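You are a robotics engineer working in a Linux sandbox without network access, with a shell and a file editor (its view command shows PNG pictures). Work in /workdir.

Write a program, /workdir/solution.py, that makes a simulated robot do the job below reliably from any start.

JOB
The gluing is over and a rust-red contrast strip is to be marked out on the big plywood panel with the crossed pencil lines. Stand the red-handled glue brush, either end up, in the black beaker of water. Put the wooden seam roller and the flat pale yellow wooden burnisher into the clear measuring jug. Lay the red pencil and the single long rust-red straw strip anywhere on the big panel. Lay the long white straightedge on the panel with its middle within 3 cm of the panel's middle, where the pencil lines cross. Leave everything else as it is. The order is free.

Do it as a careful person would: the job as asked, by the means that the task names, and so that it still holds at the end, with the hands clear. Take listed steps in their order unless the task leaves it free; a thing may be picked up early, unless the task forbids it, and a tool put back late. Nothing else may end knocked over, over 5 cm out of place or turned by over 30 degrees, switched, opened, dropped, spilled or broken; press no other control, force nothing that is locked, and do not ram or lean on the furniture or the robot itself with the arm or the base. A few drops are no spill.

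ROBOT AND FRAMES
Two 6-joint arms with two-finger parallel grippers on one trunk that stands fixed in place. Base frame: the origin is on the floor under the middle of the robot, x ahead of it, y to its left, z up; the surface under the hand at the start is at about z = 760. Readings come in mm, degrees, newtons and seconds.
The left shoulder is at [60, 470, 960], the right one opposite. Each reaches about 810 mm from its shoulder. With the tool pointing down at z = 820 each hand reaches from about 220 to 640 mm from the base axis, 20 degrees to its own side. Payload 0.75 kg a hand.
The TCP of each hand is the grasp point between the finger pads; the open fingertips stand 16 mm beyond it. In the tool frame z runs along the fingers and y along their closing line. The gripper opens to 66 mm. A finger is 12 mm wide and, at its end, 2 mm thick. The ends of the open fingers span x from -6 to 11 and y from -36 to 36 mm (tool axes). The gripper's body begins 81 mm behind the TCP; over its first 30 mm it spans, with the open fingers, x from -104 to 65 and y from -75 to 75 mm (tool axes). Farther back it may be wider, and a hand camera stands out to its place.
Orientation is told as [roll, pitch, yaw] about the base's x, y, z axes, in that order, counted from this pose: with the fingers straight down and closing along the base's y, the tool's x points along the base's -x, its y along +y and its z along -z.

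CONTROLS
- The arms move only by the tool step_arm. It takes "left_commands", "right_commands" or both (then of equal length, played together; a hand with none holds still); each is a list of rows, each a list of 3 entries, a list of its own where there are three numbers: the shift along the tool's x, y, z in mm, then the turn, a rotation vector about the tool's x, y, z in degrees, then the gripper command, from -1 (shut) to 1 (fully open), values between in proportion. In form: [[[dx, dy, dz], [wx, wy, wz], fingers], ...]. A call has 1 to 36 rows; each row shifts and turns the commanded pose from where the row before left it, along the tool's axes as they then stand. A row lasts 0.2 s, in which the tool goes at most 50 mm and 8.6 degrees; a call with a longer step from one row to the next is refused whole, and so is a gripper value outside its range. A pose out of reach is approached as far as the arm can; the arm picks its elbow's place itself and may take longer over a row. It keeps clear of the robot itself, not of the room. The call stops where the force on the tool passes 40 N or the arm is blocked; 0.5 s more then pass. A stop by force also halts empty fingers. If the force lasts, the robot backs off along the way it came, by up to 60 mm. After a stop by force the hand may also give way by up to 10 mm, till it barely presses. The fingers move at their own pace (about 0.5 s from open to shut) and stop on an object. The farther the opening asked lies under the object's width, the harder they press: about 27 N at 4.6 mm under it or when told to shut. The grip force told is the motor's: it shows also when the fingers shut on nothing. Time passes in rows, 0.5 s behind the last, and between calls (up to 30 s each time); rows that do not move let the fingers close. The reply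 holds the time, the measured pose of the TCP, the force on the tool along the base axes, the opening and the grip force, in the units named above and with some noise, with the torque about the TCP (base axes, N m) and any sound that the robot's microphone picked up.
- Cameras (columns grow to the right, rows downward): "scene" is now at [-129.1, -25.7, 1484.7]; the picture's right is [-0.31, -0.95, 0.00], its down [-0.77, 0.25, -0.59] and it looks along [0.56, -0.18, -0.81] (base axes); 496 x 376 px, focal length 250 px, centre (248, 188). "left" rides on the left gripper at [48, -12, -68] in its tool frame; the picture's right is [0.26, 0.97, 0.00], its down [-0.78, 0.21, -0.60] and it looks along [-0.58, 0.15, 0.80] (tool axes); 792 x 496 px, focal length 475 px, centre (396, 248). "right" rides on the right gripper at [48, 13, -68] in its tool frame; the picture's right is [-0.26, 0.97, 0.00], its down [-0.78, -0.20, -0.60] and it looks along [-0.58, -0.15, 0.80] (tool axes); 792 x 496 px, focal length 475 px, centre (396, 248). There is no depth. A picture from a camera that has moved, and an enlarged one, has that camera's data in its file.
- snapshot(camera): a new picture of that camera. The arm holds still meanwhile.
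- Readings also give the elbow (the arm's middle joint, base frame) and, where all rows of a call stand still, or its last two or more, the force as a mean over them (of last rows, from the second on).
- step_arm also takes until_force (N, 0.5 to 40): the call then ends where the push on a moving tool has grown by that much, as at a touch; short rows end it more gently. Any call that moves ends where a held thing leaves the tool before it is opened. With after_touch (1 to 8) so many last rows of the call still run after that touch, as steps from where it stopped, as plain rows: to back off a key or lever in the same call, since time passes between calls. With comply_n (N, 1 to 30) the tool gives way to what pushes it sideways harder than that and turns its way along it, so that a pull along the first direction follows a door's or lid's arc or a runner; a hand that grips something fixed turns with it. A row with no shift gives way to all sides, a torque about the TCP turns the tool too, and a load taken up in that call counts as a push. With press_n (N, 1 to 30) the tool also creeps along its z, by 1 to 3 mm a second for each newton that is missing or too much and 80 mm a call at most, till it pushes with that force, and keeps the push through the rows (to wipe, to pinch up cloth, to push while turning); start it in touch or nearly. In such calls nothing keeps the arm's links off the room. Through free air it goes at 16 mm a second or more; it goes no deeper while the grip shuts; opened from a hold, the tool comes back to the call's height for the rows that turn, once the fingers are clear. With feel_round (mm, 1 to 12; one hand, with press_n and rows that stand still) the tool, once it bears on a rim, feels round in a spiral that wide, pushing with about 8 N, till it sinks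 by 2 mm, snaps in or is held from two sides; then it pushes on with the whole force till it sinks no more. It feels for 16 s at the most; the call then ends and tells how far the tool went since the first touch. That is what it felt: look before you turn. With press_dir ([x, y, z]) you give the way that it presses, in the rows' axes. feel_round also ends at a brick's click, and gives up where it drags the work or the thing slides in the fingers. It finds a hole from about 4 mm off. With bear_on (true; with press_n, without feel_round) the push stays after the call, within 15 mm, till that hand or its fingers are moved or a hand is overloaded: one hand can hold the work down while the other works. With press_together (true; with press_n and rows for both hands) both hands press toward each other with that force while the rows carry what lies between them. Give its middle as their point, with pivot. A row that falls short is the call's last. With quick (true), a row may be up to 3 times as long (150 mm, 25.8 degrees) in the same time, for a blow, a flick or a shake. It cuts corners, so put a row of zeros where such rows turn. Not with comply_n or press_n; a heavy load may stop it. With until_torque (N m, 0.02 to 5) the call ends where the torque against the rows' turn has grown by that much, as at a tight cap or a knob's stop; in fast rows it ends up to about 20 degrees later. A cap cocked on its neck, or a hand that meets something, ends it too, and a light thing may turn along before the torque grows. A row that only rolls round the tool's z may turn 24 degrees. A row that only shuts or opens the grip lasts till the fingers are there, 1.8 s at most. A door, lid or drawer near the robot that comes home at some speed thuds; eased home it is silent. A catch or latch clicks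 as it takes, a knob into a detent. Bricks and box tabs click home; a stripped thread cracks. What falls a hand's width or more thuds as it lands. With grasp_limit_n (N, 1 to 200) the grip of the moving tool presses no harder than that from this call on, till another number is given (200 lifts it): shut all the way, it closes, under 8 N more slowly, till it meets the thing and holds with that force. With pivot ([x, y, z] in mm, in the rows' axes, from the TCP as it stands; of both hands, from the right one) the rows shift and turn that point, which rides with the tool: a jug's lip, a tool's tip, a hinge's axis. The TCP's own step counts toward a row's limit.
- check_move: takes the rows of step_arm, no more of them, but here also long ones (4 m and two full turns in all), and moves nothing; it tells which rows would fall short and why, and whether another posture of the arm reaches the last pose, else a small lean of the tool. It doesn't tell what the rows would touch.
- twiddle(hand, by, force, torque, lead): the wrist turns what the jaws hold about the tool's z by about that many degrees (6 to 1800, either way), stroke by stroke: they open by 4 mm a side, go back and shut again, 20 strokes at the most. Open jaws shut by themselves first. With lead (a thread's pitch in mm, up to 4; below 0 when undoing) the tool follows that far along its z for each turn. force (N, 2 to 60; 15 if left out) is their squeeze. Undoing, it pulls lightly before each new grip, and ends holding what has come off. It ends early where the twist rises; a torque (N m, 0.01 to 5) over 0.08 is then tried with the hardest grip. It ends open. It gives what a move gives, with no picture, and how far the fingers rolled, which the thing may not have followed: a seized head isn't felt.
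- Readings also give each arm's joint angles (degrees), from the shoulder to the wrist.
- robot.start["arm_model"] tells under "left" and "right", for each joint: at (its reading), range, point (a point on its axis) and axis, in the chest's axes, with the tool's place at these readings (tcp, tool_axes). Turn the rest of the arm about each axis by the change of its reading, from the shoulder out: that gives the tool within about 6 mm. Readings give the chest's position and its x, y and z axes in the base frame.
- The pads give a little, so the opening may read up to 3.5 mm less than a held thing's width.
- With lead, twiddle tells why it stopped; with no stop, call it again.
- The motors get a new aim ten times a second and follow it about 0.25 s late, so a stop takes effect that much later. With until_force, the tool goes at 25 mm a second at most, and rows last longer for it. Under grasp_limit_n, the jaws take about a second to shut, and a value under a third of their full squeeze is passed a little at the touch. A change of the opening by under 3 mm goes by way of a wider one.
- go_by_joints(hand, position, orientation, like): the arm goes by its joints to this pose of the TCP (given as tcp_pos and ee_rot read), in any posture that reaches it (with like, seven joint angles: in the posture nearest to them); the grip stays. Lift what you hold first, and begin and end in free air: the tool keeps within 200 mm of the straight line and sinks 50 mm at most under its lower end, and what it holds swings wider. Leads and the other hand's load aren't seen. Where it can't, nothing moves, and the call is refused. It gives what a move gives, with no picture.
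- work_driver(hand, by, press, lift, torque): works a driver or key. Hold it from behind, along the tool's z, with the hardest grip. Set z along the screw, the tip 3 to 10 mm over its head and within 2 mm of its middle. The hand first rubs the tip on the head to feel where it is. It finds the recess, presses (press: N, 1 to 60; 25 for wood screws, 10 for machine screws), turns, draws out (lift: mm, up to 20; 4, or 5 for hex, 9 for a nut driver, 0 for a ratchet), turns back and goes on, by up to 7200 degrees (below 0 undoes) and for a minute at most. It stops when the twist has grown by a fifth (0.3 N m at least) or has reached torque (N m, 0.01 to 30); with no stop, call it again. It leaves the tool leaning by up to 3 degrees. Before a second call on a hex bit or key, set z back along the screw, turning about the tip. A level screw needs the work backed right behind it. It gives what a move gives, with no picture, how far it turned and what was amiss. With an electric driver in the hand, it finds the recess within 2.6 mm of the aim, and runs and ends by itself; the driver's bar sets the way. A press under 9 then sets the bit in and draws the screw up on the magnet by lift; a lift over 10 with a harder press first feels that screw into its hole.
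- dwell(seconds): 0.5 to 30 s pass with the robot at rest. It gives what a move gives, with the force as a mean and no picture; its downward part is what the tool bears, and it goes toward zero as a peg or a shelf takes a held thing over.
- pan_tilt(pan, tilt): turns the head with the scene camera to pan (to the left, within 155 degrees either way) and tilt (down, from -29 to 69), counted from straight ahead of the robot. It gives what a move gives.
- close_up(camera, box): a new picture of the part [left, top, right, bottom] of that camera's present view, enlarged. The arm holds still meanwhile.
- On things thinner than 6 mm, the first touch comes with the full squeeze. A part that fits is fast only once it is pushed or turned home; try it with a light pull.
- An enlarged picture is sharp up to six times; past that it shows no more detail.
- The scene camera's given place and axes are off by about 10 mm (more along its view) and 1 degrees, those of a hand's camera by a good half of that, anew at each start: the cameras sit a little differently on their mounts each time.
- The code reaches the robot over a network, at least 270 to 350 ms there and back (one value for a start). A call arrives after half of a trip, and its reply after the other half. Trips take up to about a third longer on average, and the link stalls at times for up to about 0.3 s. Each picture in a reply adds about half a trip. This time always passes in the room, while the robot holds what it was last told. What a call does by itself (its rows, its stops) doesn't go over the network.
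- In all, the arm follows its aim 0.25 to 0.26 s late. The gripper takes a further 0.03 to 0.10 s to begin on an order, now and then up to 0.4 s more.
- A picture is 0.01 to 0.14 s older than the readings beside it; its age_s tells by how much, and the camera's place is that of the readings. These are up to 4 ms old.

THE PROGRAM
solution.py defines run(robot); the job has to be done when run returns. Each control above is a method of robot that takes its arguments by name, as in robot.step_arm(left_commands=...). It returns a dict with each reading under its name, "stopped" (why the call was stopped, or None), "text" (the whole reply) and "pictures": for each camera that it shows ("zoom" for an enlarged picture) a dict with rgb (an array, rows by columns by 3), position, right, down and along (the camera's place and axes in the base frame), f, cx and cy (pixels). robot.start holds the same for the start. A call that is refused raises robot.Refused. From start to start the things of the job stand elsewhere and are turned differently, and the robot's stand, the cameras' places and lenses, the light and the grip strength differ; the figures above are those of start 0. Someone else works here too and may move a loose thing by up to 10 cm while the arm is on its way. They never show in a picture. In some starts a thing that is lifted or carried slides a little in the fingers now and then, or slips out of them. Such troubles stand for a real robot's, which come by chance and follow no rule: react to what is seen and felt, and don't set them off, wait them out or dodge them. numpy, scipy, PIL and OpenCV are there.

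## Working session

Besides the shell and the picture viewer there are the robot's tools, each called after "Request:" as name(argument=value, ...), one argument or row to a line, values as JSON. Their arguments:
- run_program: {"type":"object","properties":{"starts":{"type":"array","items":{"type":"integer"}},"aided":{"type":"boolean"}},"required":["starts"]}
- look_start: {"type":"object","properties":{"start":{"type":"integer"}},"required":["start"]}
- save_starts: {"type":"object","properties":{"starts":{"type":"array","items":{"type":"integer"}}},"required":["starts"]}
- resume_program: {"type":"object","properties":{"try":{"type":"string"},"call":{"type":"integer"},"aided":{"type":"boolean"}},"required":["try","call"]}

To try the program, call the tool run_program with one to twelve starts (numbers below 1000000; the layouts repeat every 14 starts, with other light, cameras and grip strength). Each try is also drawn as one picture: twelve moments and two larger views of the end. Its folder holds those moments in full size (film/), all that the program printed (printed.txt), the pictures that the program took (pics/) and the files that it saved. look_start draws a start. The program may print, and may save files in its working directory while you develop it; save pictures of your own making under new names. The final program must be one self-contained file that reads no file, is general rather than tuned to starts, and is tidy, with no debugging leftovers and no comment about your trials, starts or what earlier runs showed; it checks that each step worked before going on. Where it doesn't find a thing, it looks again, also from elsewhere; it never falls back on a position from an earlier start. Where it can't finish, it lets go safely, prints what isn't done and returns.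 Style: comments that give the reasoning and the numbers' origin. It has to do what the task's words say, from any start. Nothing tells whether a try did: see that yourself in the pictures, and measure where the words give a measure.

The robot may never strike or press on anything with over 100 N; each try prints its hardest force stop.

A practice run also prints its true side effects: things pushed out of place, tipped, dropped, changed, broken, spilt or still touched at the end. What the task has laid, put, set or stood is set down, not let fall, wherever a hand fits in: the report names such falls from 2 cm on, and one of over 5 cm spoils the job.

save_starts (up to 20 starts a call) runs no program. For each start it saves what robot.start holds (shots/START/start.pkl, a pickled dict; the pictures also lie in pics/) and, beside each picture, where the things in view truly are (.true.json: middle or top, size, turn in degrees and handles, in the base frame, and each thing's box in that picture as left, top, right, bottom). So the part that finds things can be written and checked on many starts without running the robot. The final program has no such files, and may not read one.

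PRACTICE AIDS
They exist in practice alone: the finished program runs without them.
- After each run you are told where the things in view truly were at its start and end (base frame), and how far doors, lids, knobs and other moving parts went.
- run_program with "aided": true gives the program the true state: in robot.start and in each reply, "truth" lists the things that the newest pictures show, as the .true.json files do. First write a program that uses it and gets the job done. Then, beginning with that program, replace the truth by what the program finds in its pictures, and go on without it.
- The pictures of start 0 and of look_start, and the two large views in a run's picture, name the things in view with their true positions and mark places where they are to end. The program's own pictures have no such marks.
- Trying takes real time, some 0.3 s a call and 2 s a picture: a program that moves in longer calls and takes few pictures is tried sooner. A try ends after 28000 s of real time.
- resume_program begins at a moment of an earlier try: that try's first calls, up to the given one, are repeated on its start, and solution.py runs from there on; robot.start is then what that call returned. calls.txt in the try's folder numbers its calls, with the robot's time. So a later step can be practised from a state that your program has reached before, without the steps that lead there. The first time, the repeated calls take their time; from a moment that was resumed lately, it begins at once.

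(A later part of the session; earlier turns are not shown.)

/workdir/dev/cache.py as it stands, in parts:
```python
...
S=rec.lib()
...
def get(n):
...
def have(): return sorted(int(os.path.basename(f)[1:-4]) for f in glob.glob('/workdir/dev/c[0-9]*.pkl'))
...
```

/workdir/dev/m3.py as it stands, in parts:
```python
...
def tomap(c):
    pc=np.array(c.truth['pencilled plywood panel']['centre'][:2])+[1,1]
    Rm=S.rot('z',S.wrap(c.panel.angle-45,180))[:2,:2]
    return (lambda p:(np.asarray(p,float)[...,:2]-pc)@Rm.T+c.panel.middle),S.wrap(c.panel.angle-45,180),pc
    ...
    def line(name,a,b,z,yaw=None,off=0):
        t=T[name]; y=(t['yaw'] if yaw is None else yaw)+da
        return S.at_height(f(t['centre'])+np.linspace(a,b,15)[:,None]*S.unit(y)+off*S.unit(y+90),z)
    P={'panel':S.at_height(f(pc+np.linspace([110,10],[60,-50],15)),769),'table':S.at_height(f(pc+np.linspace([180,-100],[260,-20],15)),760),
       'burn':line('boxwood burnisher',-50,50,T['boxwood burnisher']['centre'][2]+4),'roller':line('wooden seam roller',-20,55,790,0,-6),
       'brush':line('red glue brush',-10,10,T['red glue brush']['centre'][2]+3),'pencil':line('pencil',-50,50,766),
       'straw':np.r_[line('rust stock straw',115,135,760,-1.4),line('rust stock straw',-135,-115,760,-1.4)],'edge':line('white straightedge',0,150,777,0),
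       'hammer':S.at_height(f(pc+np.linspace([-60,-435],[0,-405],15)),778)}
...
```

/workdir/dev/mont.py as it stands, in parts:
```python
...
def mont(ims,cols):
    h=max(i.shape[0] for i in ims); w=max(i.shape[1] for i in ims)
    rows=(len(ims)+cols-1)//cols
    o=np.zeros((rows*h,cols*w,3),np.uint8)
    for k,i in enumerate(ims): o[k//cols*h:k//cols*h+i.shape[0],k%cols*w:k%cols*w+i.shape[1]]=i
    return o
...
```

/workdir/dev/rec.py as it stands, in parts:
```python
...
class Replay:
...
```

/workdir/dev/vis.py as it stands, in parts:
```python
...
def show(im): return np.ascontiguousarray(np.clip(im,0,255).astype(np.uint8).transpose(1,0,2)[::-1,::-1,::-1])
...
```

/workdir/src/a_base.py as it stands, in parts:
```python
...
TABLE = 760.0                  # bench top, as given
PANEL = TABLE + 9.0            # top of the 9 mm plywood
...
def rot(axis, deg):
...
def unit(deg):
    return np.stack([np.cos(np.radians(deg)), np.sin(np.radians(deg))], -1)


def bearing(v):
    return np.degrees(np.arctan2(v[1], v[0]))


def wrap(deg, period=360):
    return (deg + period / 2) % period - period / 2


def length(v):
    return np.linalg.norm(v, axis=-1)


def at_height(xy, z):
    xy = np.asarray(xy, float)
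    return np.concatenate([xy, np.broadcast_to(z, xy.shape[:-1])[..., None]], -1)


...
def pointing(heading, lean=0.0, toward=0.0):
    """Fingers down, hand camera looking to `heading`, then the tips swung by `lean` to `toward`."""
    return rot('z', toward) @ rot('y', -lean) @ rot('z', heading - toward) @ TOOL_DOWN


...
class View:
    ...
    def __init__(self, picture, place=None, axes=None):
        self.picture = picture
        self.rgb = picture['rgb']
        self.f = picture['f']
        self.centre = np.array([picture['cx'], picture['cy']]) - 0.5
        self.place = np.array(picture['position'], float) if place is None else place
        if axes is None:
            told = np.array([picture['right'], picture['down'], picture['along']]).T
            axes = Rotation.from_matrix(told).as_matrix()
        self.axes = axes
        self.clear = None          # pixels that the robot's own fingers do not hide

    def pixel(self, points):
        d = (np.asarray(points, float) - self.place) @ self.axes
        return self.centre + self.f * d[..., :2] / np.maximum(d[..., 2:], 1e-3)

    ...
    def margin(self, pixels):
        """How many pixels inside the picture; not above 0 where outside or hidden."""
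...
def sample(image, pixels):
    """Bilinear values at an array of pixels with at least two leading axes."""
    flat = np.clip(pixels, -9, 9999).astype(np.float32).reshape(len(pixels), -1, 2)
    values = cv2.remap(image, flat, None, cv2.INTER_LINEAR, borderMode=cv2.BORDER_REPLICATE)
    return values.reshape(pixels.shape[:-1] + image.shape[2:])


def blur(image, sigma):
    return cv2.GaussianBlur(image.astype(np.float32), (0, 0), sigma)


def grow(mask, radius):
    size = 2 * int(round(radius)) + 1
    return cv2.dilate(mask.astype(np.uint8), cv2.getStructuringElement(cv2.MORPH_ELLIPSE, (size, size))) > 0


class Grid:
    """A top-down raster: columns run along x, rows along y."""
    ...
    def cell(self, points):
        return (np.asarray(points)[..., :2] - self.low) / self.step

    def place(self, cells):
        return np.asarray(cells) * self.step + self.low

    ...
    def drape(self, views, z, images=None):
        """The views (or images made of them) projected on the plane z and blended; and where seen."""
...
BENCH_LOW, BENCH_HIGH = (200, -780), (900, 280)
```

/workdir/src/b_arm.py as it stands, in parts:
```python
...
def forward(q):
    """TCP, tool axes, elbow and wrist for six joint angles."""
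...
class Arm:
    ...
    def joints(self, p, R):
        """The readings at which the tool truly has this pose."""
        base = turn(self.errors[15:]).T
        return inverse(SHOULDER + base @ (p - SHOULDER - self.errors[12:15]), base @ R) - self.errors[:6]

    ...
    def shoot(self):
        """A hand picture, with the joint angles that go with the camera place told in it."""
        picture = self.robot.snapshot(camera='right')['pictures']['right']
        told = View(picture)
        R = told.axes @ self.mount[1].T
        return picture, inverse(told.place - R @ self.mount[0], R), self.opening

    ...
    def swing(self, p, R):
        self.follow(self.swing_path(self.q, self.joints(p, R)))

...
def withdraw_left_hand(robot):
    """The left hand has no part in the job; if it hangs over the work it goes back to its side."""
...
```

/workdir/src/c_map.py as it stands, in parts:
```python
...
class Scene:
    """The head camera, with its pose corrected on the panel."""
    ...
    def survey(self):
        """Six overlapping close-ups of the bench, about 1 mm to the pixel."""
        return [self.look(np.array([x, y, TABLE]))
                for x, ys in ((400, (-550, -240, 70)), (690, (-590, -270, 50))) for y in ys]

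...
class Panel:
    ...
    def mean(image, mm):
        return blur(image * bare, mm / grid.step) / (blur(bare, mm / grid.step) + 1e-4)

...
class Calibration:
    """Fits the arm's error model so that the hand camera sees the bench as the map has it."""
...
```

View /workdir/view/a.png

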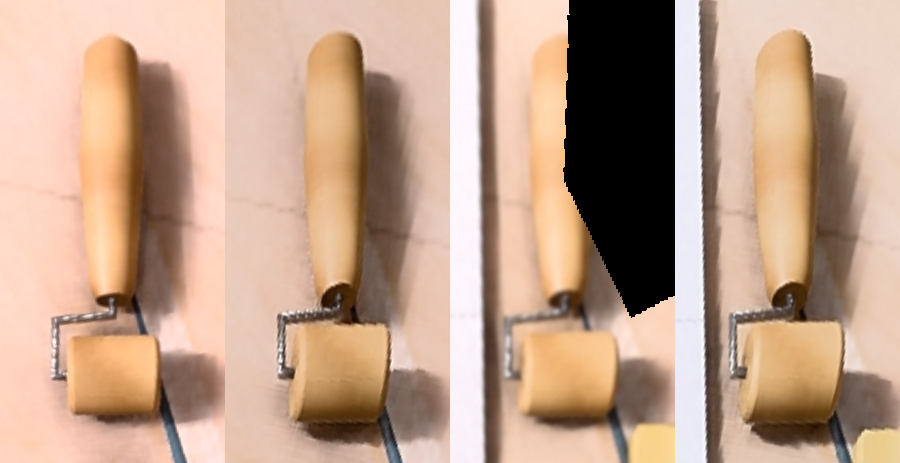

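```bash
cd /workdir && cat > dev/m4.py <<'E'
import sys; sys.path.insert(0,'/workdir/dev')
from cache import *
np.set_printoptions(precision=2,suppress=True,linewidth=150)
E=[];SG=[];DP=[];DR=[]
for d in sorted(glob.glob('runs/00[67]_*')):
    robot=rec.Replay(d); arm=S.Arm(robot); S.withdraw_left_hand(robot); arm.swing(*S.PARKED)
    sc=S.Scene(robot); v=sc.survey(); e=[];sg=[]
    for p,*o in S.Calibration.POSES:
        q=arm.joints(np.array(p,float),S.pointing(*o)); arm.swing(np.array(p,float),S.pointing(*o)); q1=arm.q; s=arm.shoot()
        e.append(arm.q-q); sg.append(arm.sense.copy()); DP.append(S.forward(arm.q)[0]-S.forward(q)[0]); DR.append(s[1]-q1)
    E.append(e);SG.append(sg)
    e=np.array(e);sg=np.array(sg)
    print(d[-7:],'lag err',-(e*sg).mean(0),'bias',e.mean(0))
E=np.array(E); print(E.mean(0)); print(E.std(0).mean(0)); print(np.abs(DP).mean(0),np.abs(DP).max(0),np.abs(DR).max(0))
E
python3 dev/m4.py
```

```text
start22 lag err [ 0.04 -0.25 -0.28  0.18 -0.12  0.11] bias [-0.04 -0.05 -0.25 -0.04  0.09 -0.19]
start25 lag err [ 0.07 -0.15 -0.1   0.06 -0.19  0.1 ] bias [-0.02  0.09 -0.28  0.09  0.08 -0.15]
start29 lag err [-0.   -0.17 -0.12  0.1   0.07 -0.05] bias [ 0.06  0.04 -0.23 -0.1   0.15  0.03]
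start33 lag err [ 0.02 -0.23 -0.21  0.1  -0.08  0.04] bias [ 0.2  -0.15 -0.   -0.33 -0.05  0.19]
start35 lag err [ 0.03 -0.2  -0.2   0.12 -0.07 -0.02] bias [ 0.05  0.04 -0.26 -0.18  0.12  0.03]
start38 lag err [-0.06 -0.22 -0.29  0.18 -0.11  0.15] bias [-0.09 -0.05 -0.06  0.14  0.01 -0.16]
start40 lag err [ 0.   -0.15 -0.32  0.12  0.03  0.08] bias [-0.   -0.02 -0.22 -0.03  0.13 -0.04]
start14 lag err [-0.02 -0.06 -0.07  0.09 -0.15 -0.15] bias [ 0.08 -0.2   0.04 -0.11 -0.07  0.13]
start16 lag err [ 0.04 -0.09 -0.19  0.12 -0.01  0.06] bias [-0.08  0.13 -0.3   0.03  0.04 -0.05]
start17 lag err [-0.04 -0.22 -0.33  0.06 -0.09  0.05] bias [ 0.06 -0.   -0.12 -0.28  0.07 -0.04]
start18 lag err [ 0.05 -0.1  -0.01  0.16 -0.07  0.18] bias [ 0.18 -0.33  0.21 -0.26 -0.16  0.16]
start20 lag err [-0.06 -0.2  -0.08  0.05 -0.02  0.03] bias [ 0.12  0.06 -0.24 -0.33  0.16  0.09]
start23 lag err [-0.01 -0.1  -0.15  0.08  0.04  0.15] bias [-0.09  0.08 -0.1   0.21  0.04 -0.13]
start27 lag err [-0.   -0.11 -0.21  0.09 -0.08  0.04] bias [ 0.16 -0.18 -0.05 -0.24 -0.06  0.06]
[[-0.36 -0.21  0.23  0.34 -0.22 -0.35]
 [-0.04  0.13 -0.36  0.15  0.16  0.06]
 [ 0.12  0.13 -0.35 -0.24  0.4   0.03]
 [ 0.17  0.17 -0.32 -0.32  0.16  0.05]
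 [ 0.25  0.33 -0.45 -0.51  0.13  0.18]
 [ 0.12  0.66 -0.15 -0.45  0.12  0.11]
 [ 0.25 -0.26  0.07 -0.53 -0.06  0.23]
 [-0.03  0.06 -0.26  0.01 -0.03 -0.11]
 [-0.11 -0.3   0.06  0.48 -0.11 -0.26]
 [ 0.07 -0.55  0.03 -0.09  0.05 -0.01]
 [ 0.04 -0.61  0.02  0.04 -0.15 -0.01]]
[0.16 0.21 0.27 0.21 0.21 0.22]
[0.81 0.74 1.83] [2.6 2.4 7.8] [0.35 0.6  0.99 0.59 0.52 0.49]
```

```bash
cd /workdir && cat > dev/m5.py <<'E'
import sys; sys.path.insert(0,'/workdir/dev')
from m3 import *
out=[]
for n,name,L,W,z,k in [(14,'red glue brush',100,16,773,1),(16,'red glue brush',100,16,773,1),(22,'pencil',100,12,764,0),(25,'pencil',100,12,764,0),(22,'boxwood burnisher',100,20,774,3),(25,'boxwood burnisher',100,20,774,3)]:
    c=get(n); f,da,pc=tomap(c); t=c.truth[name]; y=t['yaw']+da
    s,w=np.meshgrid(np.arange(-L,L,.25),np.arange(-W,W,.25))
    P=S.at_height(f(t['centre'])+s[...,None]*S.unit(y)+w[...,None]*S.unit(y+90),z)
    row=[]
    for vs in (c.hand,c.views):
        v=max(vs,key=lambda v:((v.margin(v.pixel(P))>0).mean()>.9)*1000-S.length(v.place-P[0,0])*(vs is c.hand)+(v.margin(v.pixel(P))>0).mean()*100)
        im=np.ascontiguousarray(S.sample(v.rgb,v.pixel(P))[...,::-1])
        for x in range(0,2*L*4,40): cv2.line(im,(x,0),(x,10 if x%200 else 20),(0,255,0))
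        for x in range(W*4%20,2*W*4,20): cv2.line(im,(0,x),(10,x),(0,255,0))
        row.append(im)
    out.append(np.hstack(row))
cv2.imwrite('view/a.png',np.vstack(out))
E
python3 dev/m5.py
```

```text
(no output)
```

View /workdir/view/a.png

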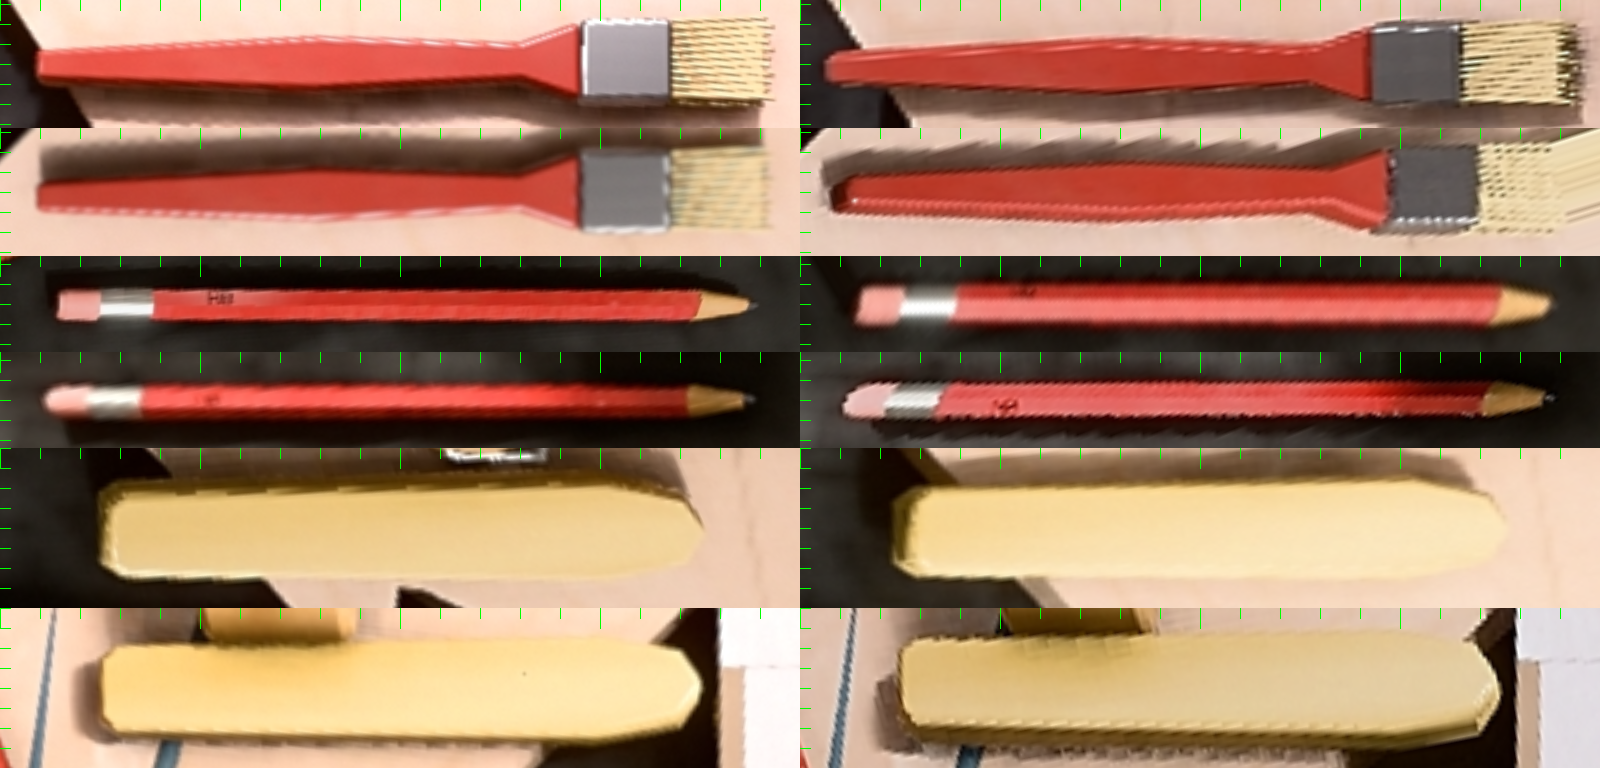

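```bash
cd /workdir && cat > dev/m6.py <<'E'
import sys; sys.path.insert(0,'/workdir/dev')
from m3 import *
zs=np.arange(755,915,1.); rs=np.arange(20,75,.5); a=np.arange(0,360,5)
acc={k:np.zeros((len(zs),len(rs))) for k in ('jug','beaker')}; cnt={k:np.zeros((len(zs),len(rs))) for k in acc}
crop=[]
for n in have():
    if n==25: continue
    c=get(n); f,da,pc=tomap(c)
    for k,xy in (('jug',pc+[-180,240]),('beaker',pc+[-200,-170])):
        P=S.at_height(np.broadcast_to(f(xy)+rs[None,:,None,None]*S.unit(a)[None,None],(len(zs),len(rs),len(a),2)),zs[:,None,None])
        for v in c.views+c.hand:
            u0=v.pixel(S.at_height(f(xy),830))
            if v.margin(u0[None])[0]<10 or (v in c.hand and S.length(v.place[:2]-f(xy))>330): continue
            L=np.log(S.blur(v.rgb.mean(2),.7)+10); u=v.pixel(P); ok=v.margin(u)>2
            val=S.sample(L,u); g=np.minimum(np.abs(np.gradient(val,axis=1)),.03)
            acc[k]+=(g*ok).sum(2); cnt[k]+=ok.sum(2)
        if n in (14,16,38):
            v=c.views[2 if k=='jug' else 1]; v=max(c.views,key=lambda v:v.margin(v.pixel(S.at_height(f(xy),830))[None])[0])
            u=v.pixel(S.at_height(f(xy),835)); im=cv2.getRectSubPix(v.rgb,(180,260) if k=='jug' else (120,173),tuple(u)); crop.append(cv2.resize((255*(im/255.)**.6).astype(np.uint8)[...,::-1],(300,433),interpolation=cv2.INTER_CUBIC))
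ims=[]
for k in acc:
    m=acc[k]/np.maximum(cnt[k],1)
    pk=np.argwhere((m==S.ndimage.maximum_filter(m,9))); pk=sorted(pk,key=lambda p:-m[tuple(p)])[:7]
    print(k,[(zs[i],rs[j],round(m[i,j]*100,2)) for i,j in pk])
    ims.append(cv2.cvtColor(cv2.resize(cv2.normalize(m,None,0,255,cv2.NORM_MINMAX).astype(np.uint8)[::-1],(300,433)),cv2.COLOR_GRAY2BGR))
cv2.imwrite('view/a.png',mont(ims+crop,4))
E
python3 dev/m6.py
```

```text
jug [(np.float64(760.0), np.float64(50.0), np.float64(2.67)), (np.float64(905.0), np.float64(59.5), np.float64(2.54)), (np.float64(760.0), np.float64(39.5), np.float64(2.38)), (np.float64(898.0), np.float64(54.5), np.float64(1.74)), (np.float64(779.0), np.float64(53.0), np.float64(1.6)), (np.float64(796.0), np.float64(54.0), np.float64(1.52)), (np.float64(882.0), np.float64(59.0), np.float64(1.51))]
beaker [(np.float64(844.0), np.float64(35.0), np.float64(2.9)), (np.float64(809.0), np.float64(31.0), np.float64(2.39)), (np.float64(774.0), np.float64(61.0), np.float64(1.76)), (np.float64(787.0), np.float64(48.5), np.float64(1.75)), (np.float64(763.0), np.float64(29.0), np.float64(1.68)), (np.float64(795.0), np.float64(53.5), np.float64(1.63)), (np.float64(764.0), np.float64(55.0), np.float64(1.59))]
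```

View /workdir/view/a.png

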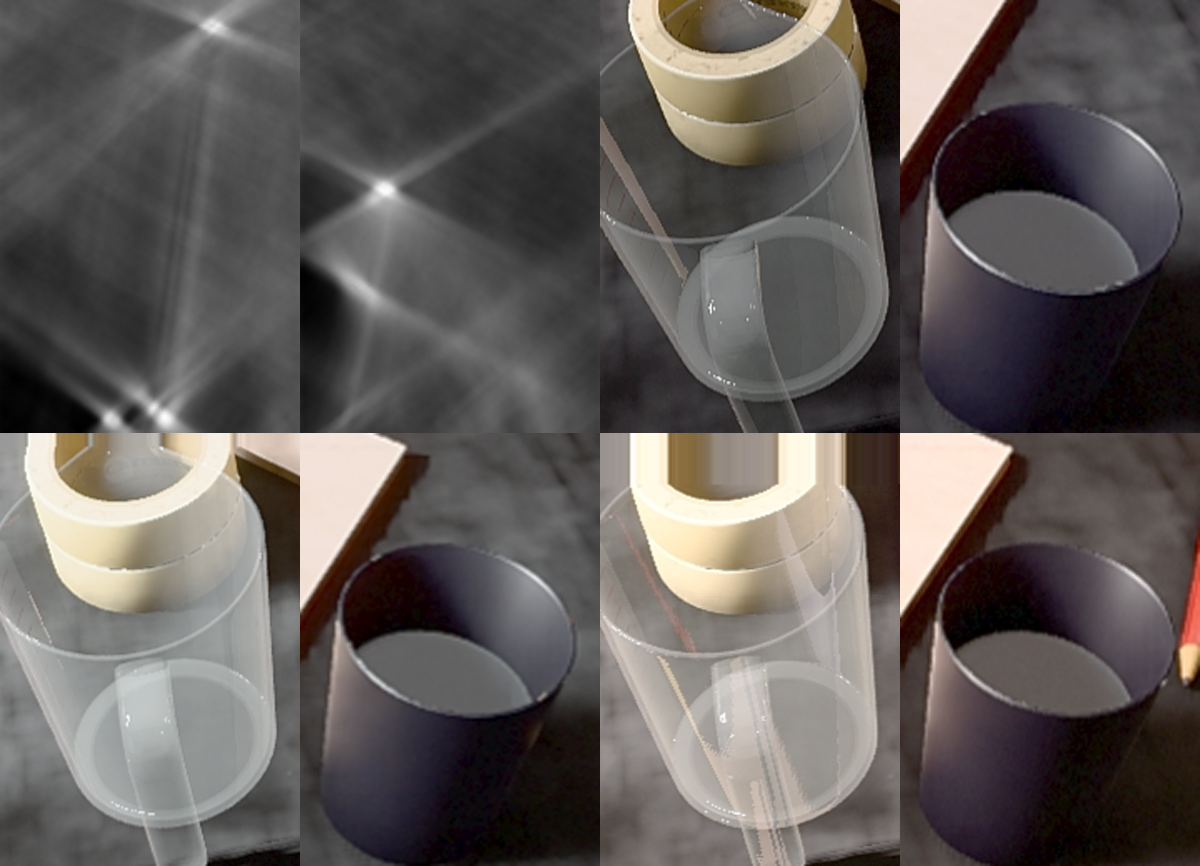

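```bash
cd /workdir && cat >> src/a_base.py <<'E'


def ramp(value, zero, one):
    return np.clip((value - zero) / (one - zero), 0, 1)


def climb(score, start, spread, rounds=10, count=200):
    """Cross-entropy search for the best parameters; `score` rates a whole batch of them at once."""
    random = np.random.default_rng(0)
    mean, root = np.array(start, float), np.diag(np.array(spread, float))
    for _ in range(rounds):
        tries = mean + random.standard_normal((count, len(root))) @ root
        best = tries[np.argsort(-score(tries))[:count // 8]]
        mean, root = best.mean(0), (best - mean) / np.sqrt(len(best))
    return mean
E
cat > src/d_things.py <<'E'

# ---------------------------------------------------------------- finding the things

def tints(rgb):
    """How much each pixel has of each colour. Hue and saturation withstand shade and exposure."""
    r, g, b = blur(rgb, 0.6).transpose(2, 0, 1)
    hue = (g - b) / np.maximum(r - b, 1)       # 0 is red and 1 yellow; the plywood is at 0.37
    saturation = (r - b) / (r + 10)            # the plywood's is 0.2
    lit = ramp(r, 50, 90)
    yellowness = ramp((g - b) / (r + 10), 0.11, 0.17) * lit
    return {'red': ramp(hue, 0.21, 0.15) * ramp(saturation, 0.25, 0.45) * lit,
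            'rust': ramp(hue, 0.12, 0.19) * ramp(hue, 0.40, 0.33) * ramp(saturation, 0.28, 0.45) * lit,
            'beech': ramp(hue, 0.36, 0.44) * ramp(hue, 0.70, 0.60) * yellowness,
            'yellow': ramp(hue, 0.47, 0.57) * yellowness,
            'white': ramp(saturation, 0.12, 0.06) * ramp(saturation, -0.2, -0.12) * ramp(r, 110, 150)}


class Kind:
    """A long thing. Outlines are pairs of (mm along it from its middle, half width there)."""

    def __init__(self, name, thickness, outline, **coloured):
        self.name, self.thickness = name, thickness
        self.outline = np.array(outline, float).T
        self.half = self.outline[0, -1]
        self.stations = np.linspace(-self.half, self.half, int(self.half / 4) * 2 + 1)
        # For each colour, points that have it (weights above 0) and points round it that do not.
        self.probes = {}
        for tint, edge in coloured.items():
            along, half = np.array(edge, float).T
            s = np.linspace(along[0] + 1, along[-1] - 1, int(np.clip(np.ptp(along) / 5, 3, 30)))
            w = np.interp(s, along, half)
            points = [(s, side * across, weight) for side in (-1, 1)
                      for across, weight in ((0.3 * w, 1), (w - 1.2, 1), (w + 2, -1), (w + 5, -1))]
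            for end, way in ((0, -1), (-1, 1)):
                for beyond, weight in ((-2, 1), (2.5, -1)):
                    points.append((np.full(4, along[end] + way * beyond), np.linspace(-0.6, 0.6, 4) * half[end], weight))
            self.probes[tint] = np.concatenate([np.stack(np.broadcast_arrays(*p), 1) for p in points])

    def half_width(self, s):
        return np.interp(s, *self.outline)


# Sizes as measured in the pictures. The brush runs from handle to bristles, the roller from
# handle to wheel (its wire frame included), the burnisher from its blunt to its pointed end.
BRUSH = Kind('glue brush', 8, [(-91, 3), (-22, 6.2), (30, 4.2), (44, 10), (91, 10.5)],
             red=[(-91, 3), (-22, 6.2), (30, 4.2), (44, 9.3)], yellow=[(67, 10), (91, 10)])
ROLLER = Kind('seam roller', 26, [(-76, 8), (-70, 11), (-30, 12), (0, 10.5), (31, 7), (36, 24), (76, 20)],
              beech=[(-76, 8), (-70, 11), (-30, 12), (0, 10.5), (31, 7), (41, 2), (44, 18), (76, 18)])
BURNISHER = Kind('burnisher', 9, [(-75, 10.5), (50, 12.7), (68, 8), (75, 2)],
                 yellow=[(-75, 10.5), (50, 12.7), (68, 8), (75, 2)])
PENCIL = Kind('pencil', 7.5, [(-86, 3.8), (86, 3.8)], red=[(-63, 3.8), (73, 3.8)], beech=[(73, 3.5), (85, 1.5)])
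STRAW = Kind('rust straw', 0.5, [(-140, 4.5), (140, 4.5)], rust=[(-140, 4.5), (140, 4.5)])
STRAIGHTEDGE = Kind('straightedge', 8, [(-209, 20), (209, 20)], white=[(-205, 20), (205, 20)])
KINDS = [ROLLER, BURNISHER, BRUSH, STRAIGHTEDGE, PENCIL, STRAW]


class Thing:
    """A thing's pose: its middle, and axes along it, across it and through its thickness."""

    def __init__(self, kind, middle, axes, score=1.0):
        self.kind, self.middle, self.axes, self.score = kind, middle, axes, score

    @property
    def yaw(self):
        return bearing(self.axes[:, 0])

    def at(self, s, across=0.0, up=0.0):
        return self.middle + np.stack(np.broadcast_arrays(s, across, up), -1) @ self.axes.T

    def hull(self):
        """Points on its four long edges."""
        s, w = self.kind.stations, self.kind.half_width(self.kind.stations)
        return np.concatenate([self.at(s, a * w, b * self.kind.thickness / 2) for a in (-1, 1) for b in (-1, 1)])


def resting(kind, xy, yaw, panel):
    """The thing as it lies there: on the bench, on the panel, or tipped over the panel's edge."""
    s = kind.stations
    flat = Thing(kind, at_height(xy, 0), rot('z', yaw))
    floor = np.max([panel.floor(flat.at(s, side * 0.5 * kind.half_width(s))) for side in (-1, 1)], 0)
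    # It comes to rest on the line that clears the floor everywhere and holds its middle lowest.
    slopes = np.array(sorted(np.linspace(-0.15, 0.15, 61), key=abs))
    heights = (floor - slopes[:, None] * s).max(1)
    i = np.argmin(heights.round(2))
    return Thing(kind, at_height(xy, heights[i] + kind.thickness / 2), flat.axes @ rot('y', -np.degrees(slopes[i])))


def probe_points(probes, poses):
    """Where the probes lie for each of a batch of poses (x, y, yaw, z, slope)."""
    x = poses[:, None]
    s, across = probes[:, 0], probes[:, 1]
    xy = x[..., :2] + s[:, None] * unit(x[..., 2]) + across[:, None] * unit(x[..., 2] + 90)
    return at_height(xy, x[..., 3] + s * x[..., 4])


def view_tints(view):
    if view.tints is None:
        view.tints = tints(view.rgb)
    return view.tints


def refine(thing, views, panel, stereo=False):
    """Fits the outline to the views. With `stereo` they also tell its height and slope."""
    kind = thing.kind
    start = np.r_[thing.middle[:2], thing.yaw, thing.middle[2], thing.axes[2, 0]]
    parts = []
    for view in views:
        for tint, probes in kind.probes.items():
            seen = view.margin(view.pixel(probe_points(probes, start[None])[0])) > 4
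            if seen.any():
                pixels_per_mm = view.f / length(thing.middle - view.place)
                parts.append((view, probes[seen], blur(view_tints(view)[tint], 0.8 * pixels_per_mm)))
    weight = sum((probes[:, 2] > 0).sum() for _, probes, _ in parts)
    if weight < 0.4 * sum((probes[:, 2] > 0).sum() for probes in kind.probes.values()):
        return Thing(kind, thing.middle, thing.axes, 0.0)

    def match(poses):
        return sum(sample(image, view.pixel(probe_points(probes, poses))) @ probes[:, 2]
                   for view, probes, image in parts) / weight

    # What the views leave open stays as it was: a shift of 10 mm costs a little of the score.
    scale = np.array([10, 10, 600 / kind.half, 6, 8 / kind.half])
    best = climb(lambda poses: match(poses) - 0.02 * (((poses - start) / scale) ** 2).sum(1),
                 start, 0.35 * scale * [1, 1, 1, stereo, stereo], rounds=12 if stereo else 8)
    if stereo:
        found = Thing(kind, best[[0, 1, 3]], rot('z', best[2]) @ rot('y', -np.degrees(best[4])))
    else:
        found = resting(kind, best[:2], best[2], panel)
    found.score = match(best[None])[0]
    return found


def find_things(views, panel, kinds=KINDS):
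    """The best match of each kind in views taken from one place."""
    grid = Grid(BENCH_LOW, BENCH_HIGH, 1.5)
    maps = tints(grid.drape(views, PANEL + 2)[0])
    found = {}
    for kind in kinds:
        # Any pixel of the main colour may be the middle, with the thing running as the edges there do.
        image = maps[next(iter(kind.probes))]
        gy, gx = np.gradient(blur(image, 1.5))
        grain = np.degrees(np.arctan2(blur(2 * gx * gy, 14), blur(gx * gx - gy * gy, 14))) / 2 + 90
        cells = np.argwhere(image > 0.5)
        cells = tuple(cells[::len(cells) // 5000 + 1].T)
        if len(cells[0]) == 0:
            continue
        poses = np.concatenate([np.c_[grid.xy[cells], grain[cells] + flip, np.zeros((len(cells[0]), 2))]
                                for flip in (0, 180)])
        scores = sum(sample(maps[tint], grid.cell(probe_points(probes, poses))) @ probes[:, 2]
                     for tint, probes in kind.probes.items())
        matches = []
        for _ in range(3):
            x = poses[np.argmax(scores)]
            scores[(length(poses[:, :2] - x[:2]) < 25) & (np.abs(wrap(poses[:, 2] - x[2])) < 20)] = -np.inf
            match = resting(kind, x[:2], x[2], panel)
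            for _ in range(2):       # twice, as its height is known only once its place is
                match = refine(match, views, panel)
            matches.append(match)
        found[kind] = max(matches, key=lambda thing: thing.score)
    return found


class Vessel:
    """A round vessel: inner radius at its floor and rim, and the circles (z, radius) that show."""

    def __init__(self, name, floor, rim, radii, circles, skirt):
        self.name, self.floor, self.rim, self.radii = name, floor, rim, radii
        self.circles, self.skirt = circles, skirt
        self.xy = None

    def radius(self, z):
        return np.interp(z, (self.floor, self.rim), self.radii)

    def find(self, viewpoints, low=BENCH_LOW, high=BENCH_HIGH):
        """Its place and how well its circles show; `viewpoints` holds a list of views for each."""
        grid = Grid(np.array(low) - 70, np.array(high) + 70, 1.5)
        total = 0.0
        for views in viewpoints:
            for z, radius in self.circles:
                rgb, seen = grid.drape(views, z)
                # Both vessels are colourless and dim, which the round rolls of tape are not.
                plain = ~grow(~seen | (np.ptp(rgb, axis=2) > 0.2 * rgb.max(2) + 14) | (rgb.mean(2) > 190), 2)
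                gy, gx = np.gradient(blur(np.log(rgb.mean(2) + 10), 0.7))
                edge = (gx + 1j * gy) ** 2
                edge = edge / (np.abs(edge) + 0.025 ** 2) * plain       # strong edges count no more than fair ones
                reach = int(radius / grid.step) + 3
                y, x = np.mgrid[-reach:reach + 1, -reach:reach + 1]
                ring = np.exp(-(np.hypot(x, y) - radius / grid.step) ** 2 / 1.5)
                ring = ring / ring.sum() * np.exp(2j * np.arctan2(y, x))
                for part in (np.real, np.imag):
                    total = total + cv2.filter2D(part(edge).astype(np.float32), -1, part(ring).astype(np.float32),
                                                 borderType=cv2.BORDER_CONSTANT)
        peak = np.array(cv2.minMaxLoc(total)[3])
        near = np.clip(total - 0.8 * total.max(), 0, None) * (length(grid.xy - grid.place(peak)) < 5)
        return np.tensordot(near, grid.xy, 2) / (near.sum() + 1e-9), total.max() / len(self.circles) / len(viewpoints)


# Sizes as measured in the pictures. The jug's handle may point any way: its skirt covers them all.
JUG = Vessel('jug', TABLE + 7, TABLE + 145, (45, 56.5), [(905, 59.5), (760, 50), (760, 39.5)], skirt=102)
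BEAKER = Vessel('beaker', TABLE + 4, TABLE + 85, (26, 33), [(844, 35), (809, 31), (762, 29)], skirt=0)
E
sed -i "s/        self.clear = None          # pixels that the robot's own fingers do not hide/&\n        self.tints = None/" src/a_base.py
cat > dev/m7.py <<'E'
import sys,time; sys.path.insert(0,'/workdir/dev')
from m3 import *
N={'seam roller':'wooden seam roller','burnisher':'boxwood burnisher','glue brush':'red glue brush','straightedge':'white straightedge','pencil':'pencil','rust straw':'rust stock straw'}
for n in have():
    c=get(n); f,da,pc=tomap(c); t0=time.time(); F=S.find_things(c.views,c.panel); t1=time.time(); s=f'{n} {t1-t0:.1f}s'
    for k,th in F.items():
        t=c.truth[N[k.name]]; y={'seam roller':180,'straightedge':0,'rust straw':-1.4}.get(k.name,t.get('yaw'))
        tc=f(t['centre'])+([-6,-6] if k is S.ROLLER else 0); d=(th.middle[:2]-tc)@th.axes[:2,:2]
        s+=f' |{k.name[:3]} {th.score:.2f} {d[0]:.0f},{d[1]:.0f},{th.middle[2]-t["centre"][2]:.0f} {S.wrap(th.yaw-y-da,180 if k in (S.STRAW,S.STRAIGHTEDGE) else 360):.0f}'
    for V,xy in ((S.JUG,pc+[-180,240]),(S.BEAKER,pc+[-200,-170])):
        p,sc=V.find([c.views]); s+=f' |{V.name} {sc:.2f} {(p-f(xy)).round(0)}'
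    print(s,f'{time.time()-t1:.1f}s')
E
python3 dev/m7.py
```

```text
14 2.4s |sea 0.74 0,0,0 -0 |bur 0.93 -0,-1,-0 -0 |glu 0.91 -1,0,0 -0 |str 0.88 7,0,0 0 |pen 0.86 -2,0,-0 0 |rus 0.60 134,2,0 -1 |jug 0.58 [ 1. -0.] |beaker 0.37 [ 0. -1.] 1.5s
16 2.5s |sea 0.76 339,394,-9 -1 |bur 0.82 -1,1,-0 -0 |glu 0.84 2,-0,0 -1 |str 0.89 -7,1,0 -0 |pen 0.78 -1,-0,-0 -0 |rus 0.84 1,0,0 0 |jug 0.58 [ 1. -1.] |beaker 0.34 [ 0. -0.] 1.8s
17 3.0s |sea 0.83 337,378,-9 -1 |bur 0.91 1,0,-0 -1 |glu 0.86 3,-0,0 0 |str 0.83 6,1,0 -0 |pen 0.67 -1,0,-0 -0 |rus 0.77 -1,0,-1 -0 |jug 0.57 [ 1. -0.] |beaker 0.38 [ 0. -0.] 2.1s
18 3.9s |sea 0.79 0,0,0 -0 |bur 0.82 -1,0,0 0 |glu 0.85 2,2,0 -1 |str 0.75 -5,-0,0 0 |pen 0.88 -2,-1,-0 0 |rus 0.91 0,-0,0 0 |jug 0.56 [ 1. -0.] |beaker 0.42 [ 0. -1.] 1.8s
20 2.7s |sea 0.68 -1,0,0 0 |bur 0.93 -1,-1,-0 0 |glu 0.75 -1,1,0 -0 |str 0.82 -19,1,0 0 |pen 0.91 -2,0,-0 -0 |rus 0.67 19,0,0 0 |jug 0.57 [ 1. -0.] |beaker 0.40 [ 0. -0.] 1.7s
22 3.0s |sea 0.40 265,373,-9 29 |bur 0.84 2,0,0 -1 |glu 0.89 -0,0,0 0 |str 0.85 -8,0,0 -0 |pen 0.70 -14,-229,9 162 |rus 0.85 0,-0,0 0 |jug 0.46 [ 1. -0.] |beaker 0.40 [ 0. -1.] 1.9s
23 2.9s |sea 0.76 1,-0,0 -0 |bur 0.83 -1,0,0 -0 |glu 0.85 2,-0,0 -1 |str 0.74 34,-0,0 0 |pen 0.82 2,-1,-0 -1 |rus 0.66 2,1,0 -1 |jug 0.57 [ 1. -1.] |beaker 0.39 [ 0. -1.] 1.8s
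25 2.9s |sea 0.83 340,397,-9 -1 |bur 0.52 0,-1,-0 1 |glu 0.89 4,0,0 -0 |str 0.80 -6,-1,0 -0 |pen 0.87 -1,-0,-0 -0 |rus 0.86 -0,0,0 0 |jug 0.56 [-20.  68.] |beaker 0.36 [-0. -0.] 1.8s
27 2.4s |sea 0.74 0,-1,0 -0 |bur 0.90 -0,0,0 -0 |glu 0.70 142,108,0 -169 |str 0.76 7,1,0 0 |pen 0.76 2,-0,-0 0 |rus 0.85 -0,-0,0 0 |jug 0.47 [ 1. -0.] |beaker 0.39 [ 0. -0.] 1.7s
29 2.7s |sea 0.73 341,394,-9 -1 |bur 0.90 1,-0,0 0 |glu 0.82 -0,-2,0 1 |str 0.81 4,1,0 -0 |pen 0.89 3,-0,-0 -0 |rus 0.64 39,0,-1 -0 |jug 0.54 [ 1. -0.] |beaker 0.35 [-0. -0.] 1.5s
33 3.2s |sea 0.67 -1,-0,0 -0 |bur 0.83 -1,0,0 0 |glu 0.86 3,0,0 0 |str 0.76 -35,0,2 -0 |pen 0.87 3,-0,-0 -1 |rus 0.78 6,0,-1 -0 |jug 0.59 [ 0. -1.] |beaker 0.40 [ 0. -0.] 2.0s
35 3.3s |sea 0.67 1,-0,0 -0 |bur 0.86 0,-0,0 1 |glu 0.74 -3,0,0 0 |str 0.75 -21,-0,0 0 |pen 0.79 3,-0,-0 0 |rus 0.78 -0,1,0 0 |jug 0.57 [ 1. -0.] |beaker 0.39 [ 0. -1.] 2.0s
38 3.1s |sea 0.67 -3,0,0 -0 |bur 0.56 1,-0,-0 -0 |glu 0.90 4,0,0 -0 |str 0.79 -5,-1,0 -0 |pen 0.90 -3,-1,-0 -0 |rus 0.75 7,0,-1 -0 |jug 0.46 [ 1. -0.] |beaker 0.37 [ 0. -0.] 1.5s
40 3.2s |sea 0.71 -1,-0,0 -0 |bur 0.90 -1,0,0 0 |glu 0.92 3,-0,0 -0 |str 0.81 8,-0,0 0 |pen 0.79 2,-0,-0 -1 |rus 0.82 -1,1,-1 0 |jug 0.41 [ 1. -0.] |beaker 0.33 [ 0. -1.] 2.0s
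```

```bash
cd /workdir && cat > dev/m8.py <<'E'
import sys; sys.path.insert(0,'/workdir/dev')
from m3 import *
ims=[]
for n in map(int,sys.argv[1:]):
    c=get(n); pc=c.panel.middle; g=S.Grid(pc+[-260,-380],pc+[130,160],1.0); m,ok=g.drape(c.views,S.PANEL); t=S.tints(m)
    o=sum(t[k][...,None]*np.array(col) for k,col in dict(red=(255,0,0),rust=(0,0,255),beech=(0,200,0),yellow=(255,0,200),white=(120,120,120)).items())
    ims+=[show(m),show(o)]
cv2.imwrite('view/a.png',mont(ims[::2]+ims[1::2],len(ims)//2))
E
python3 dev/m8.py 22 25 38
```

```text
(no output)
```

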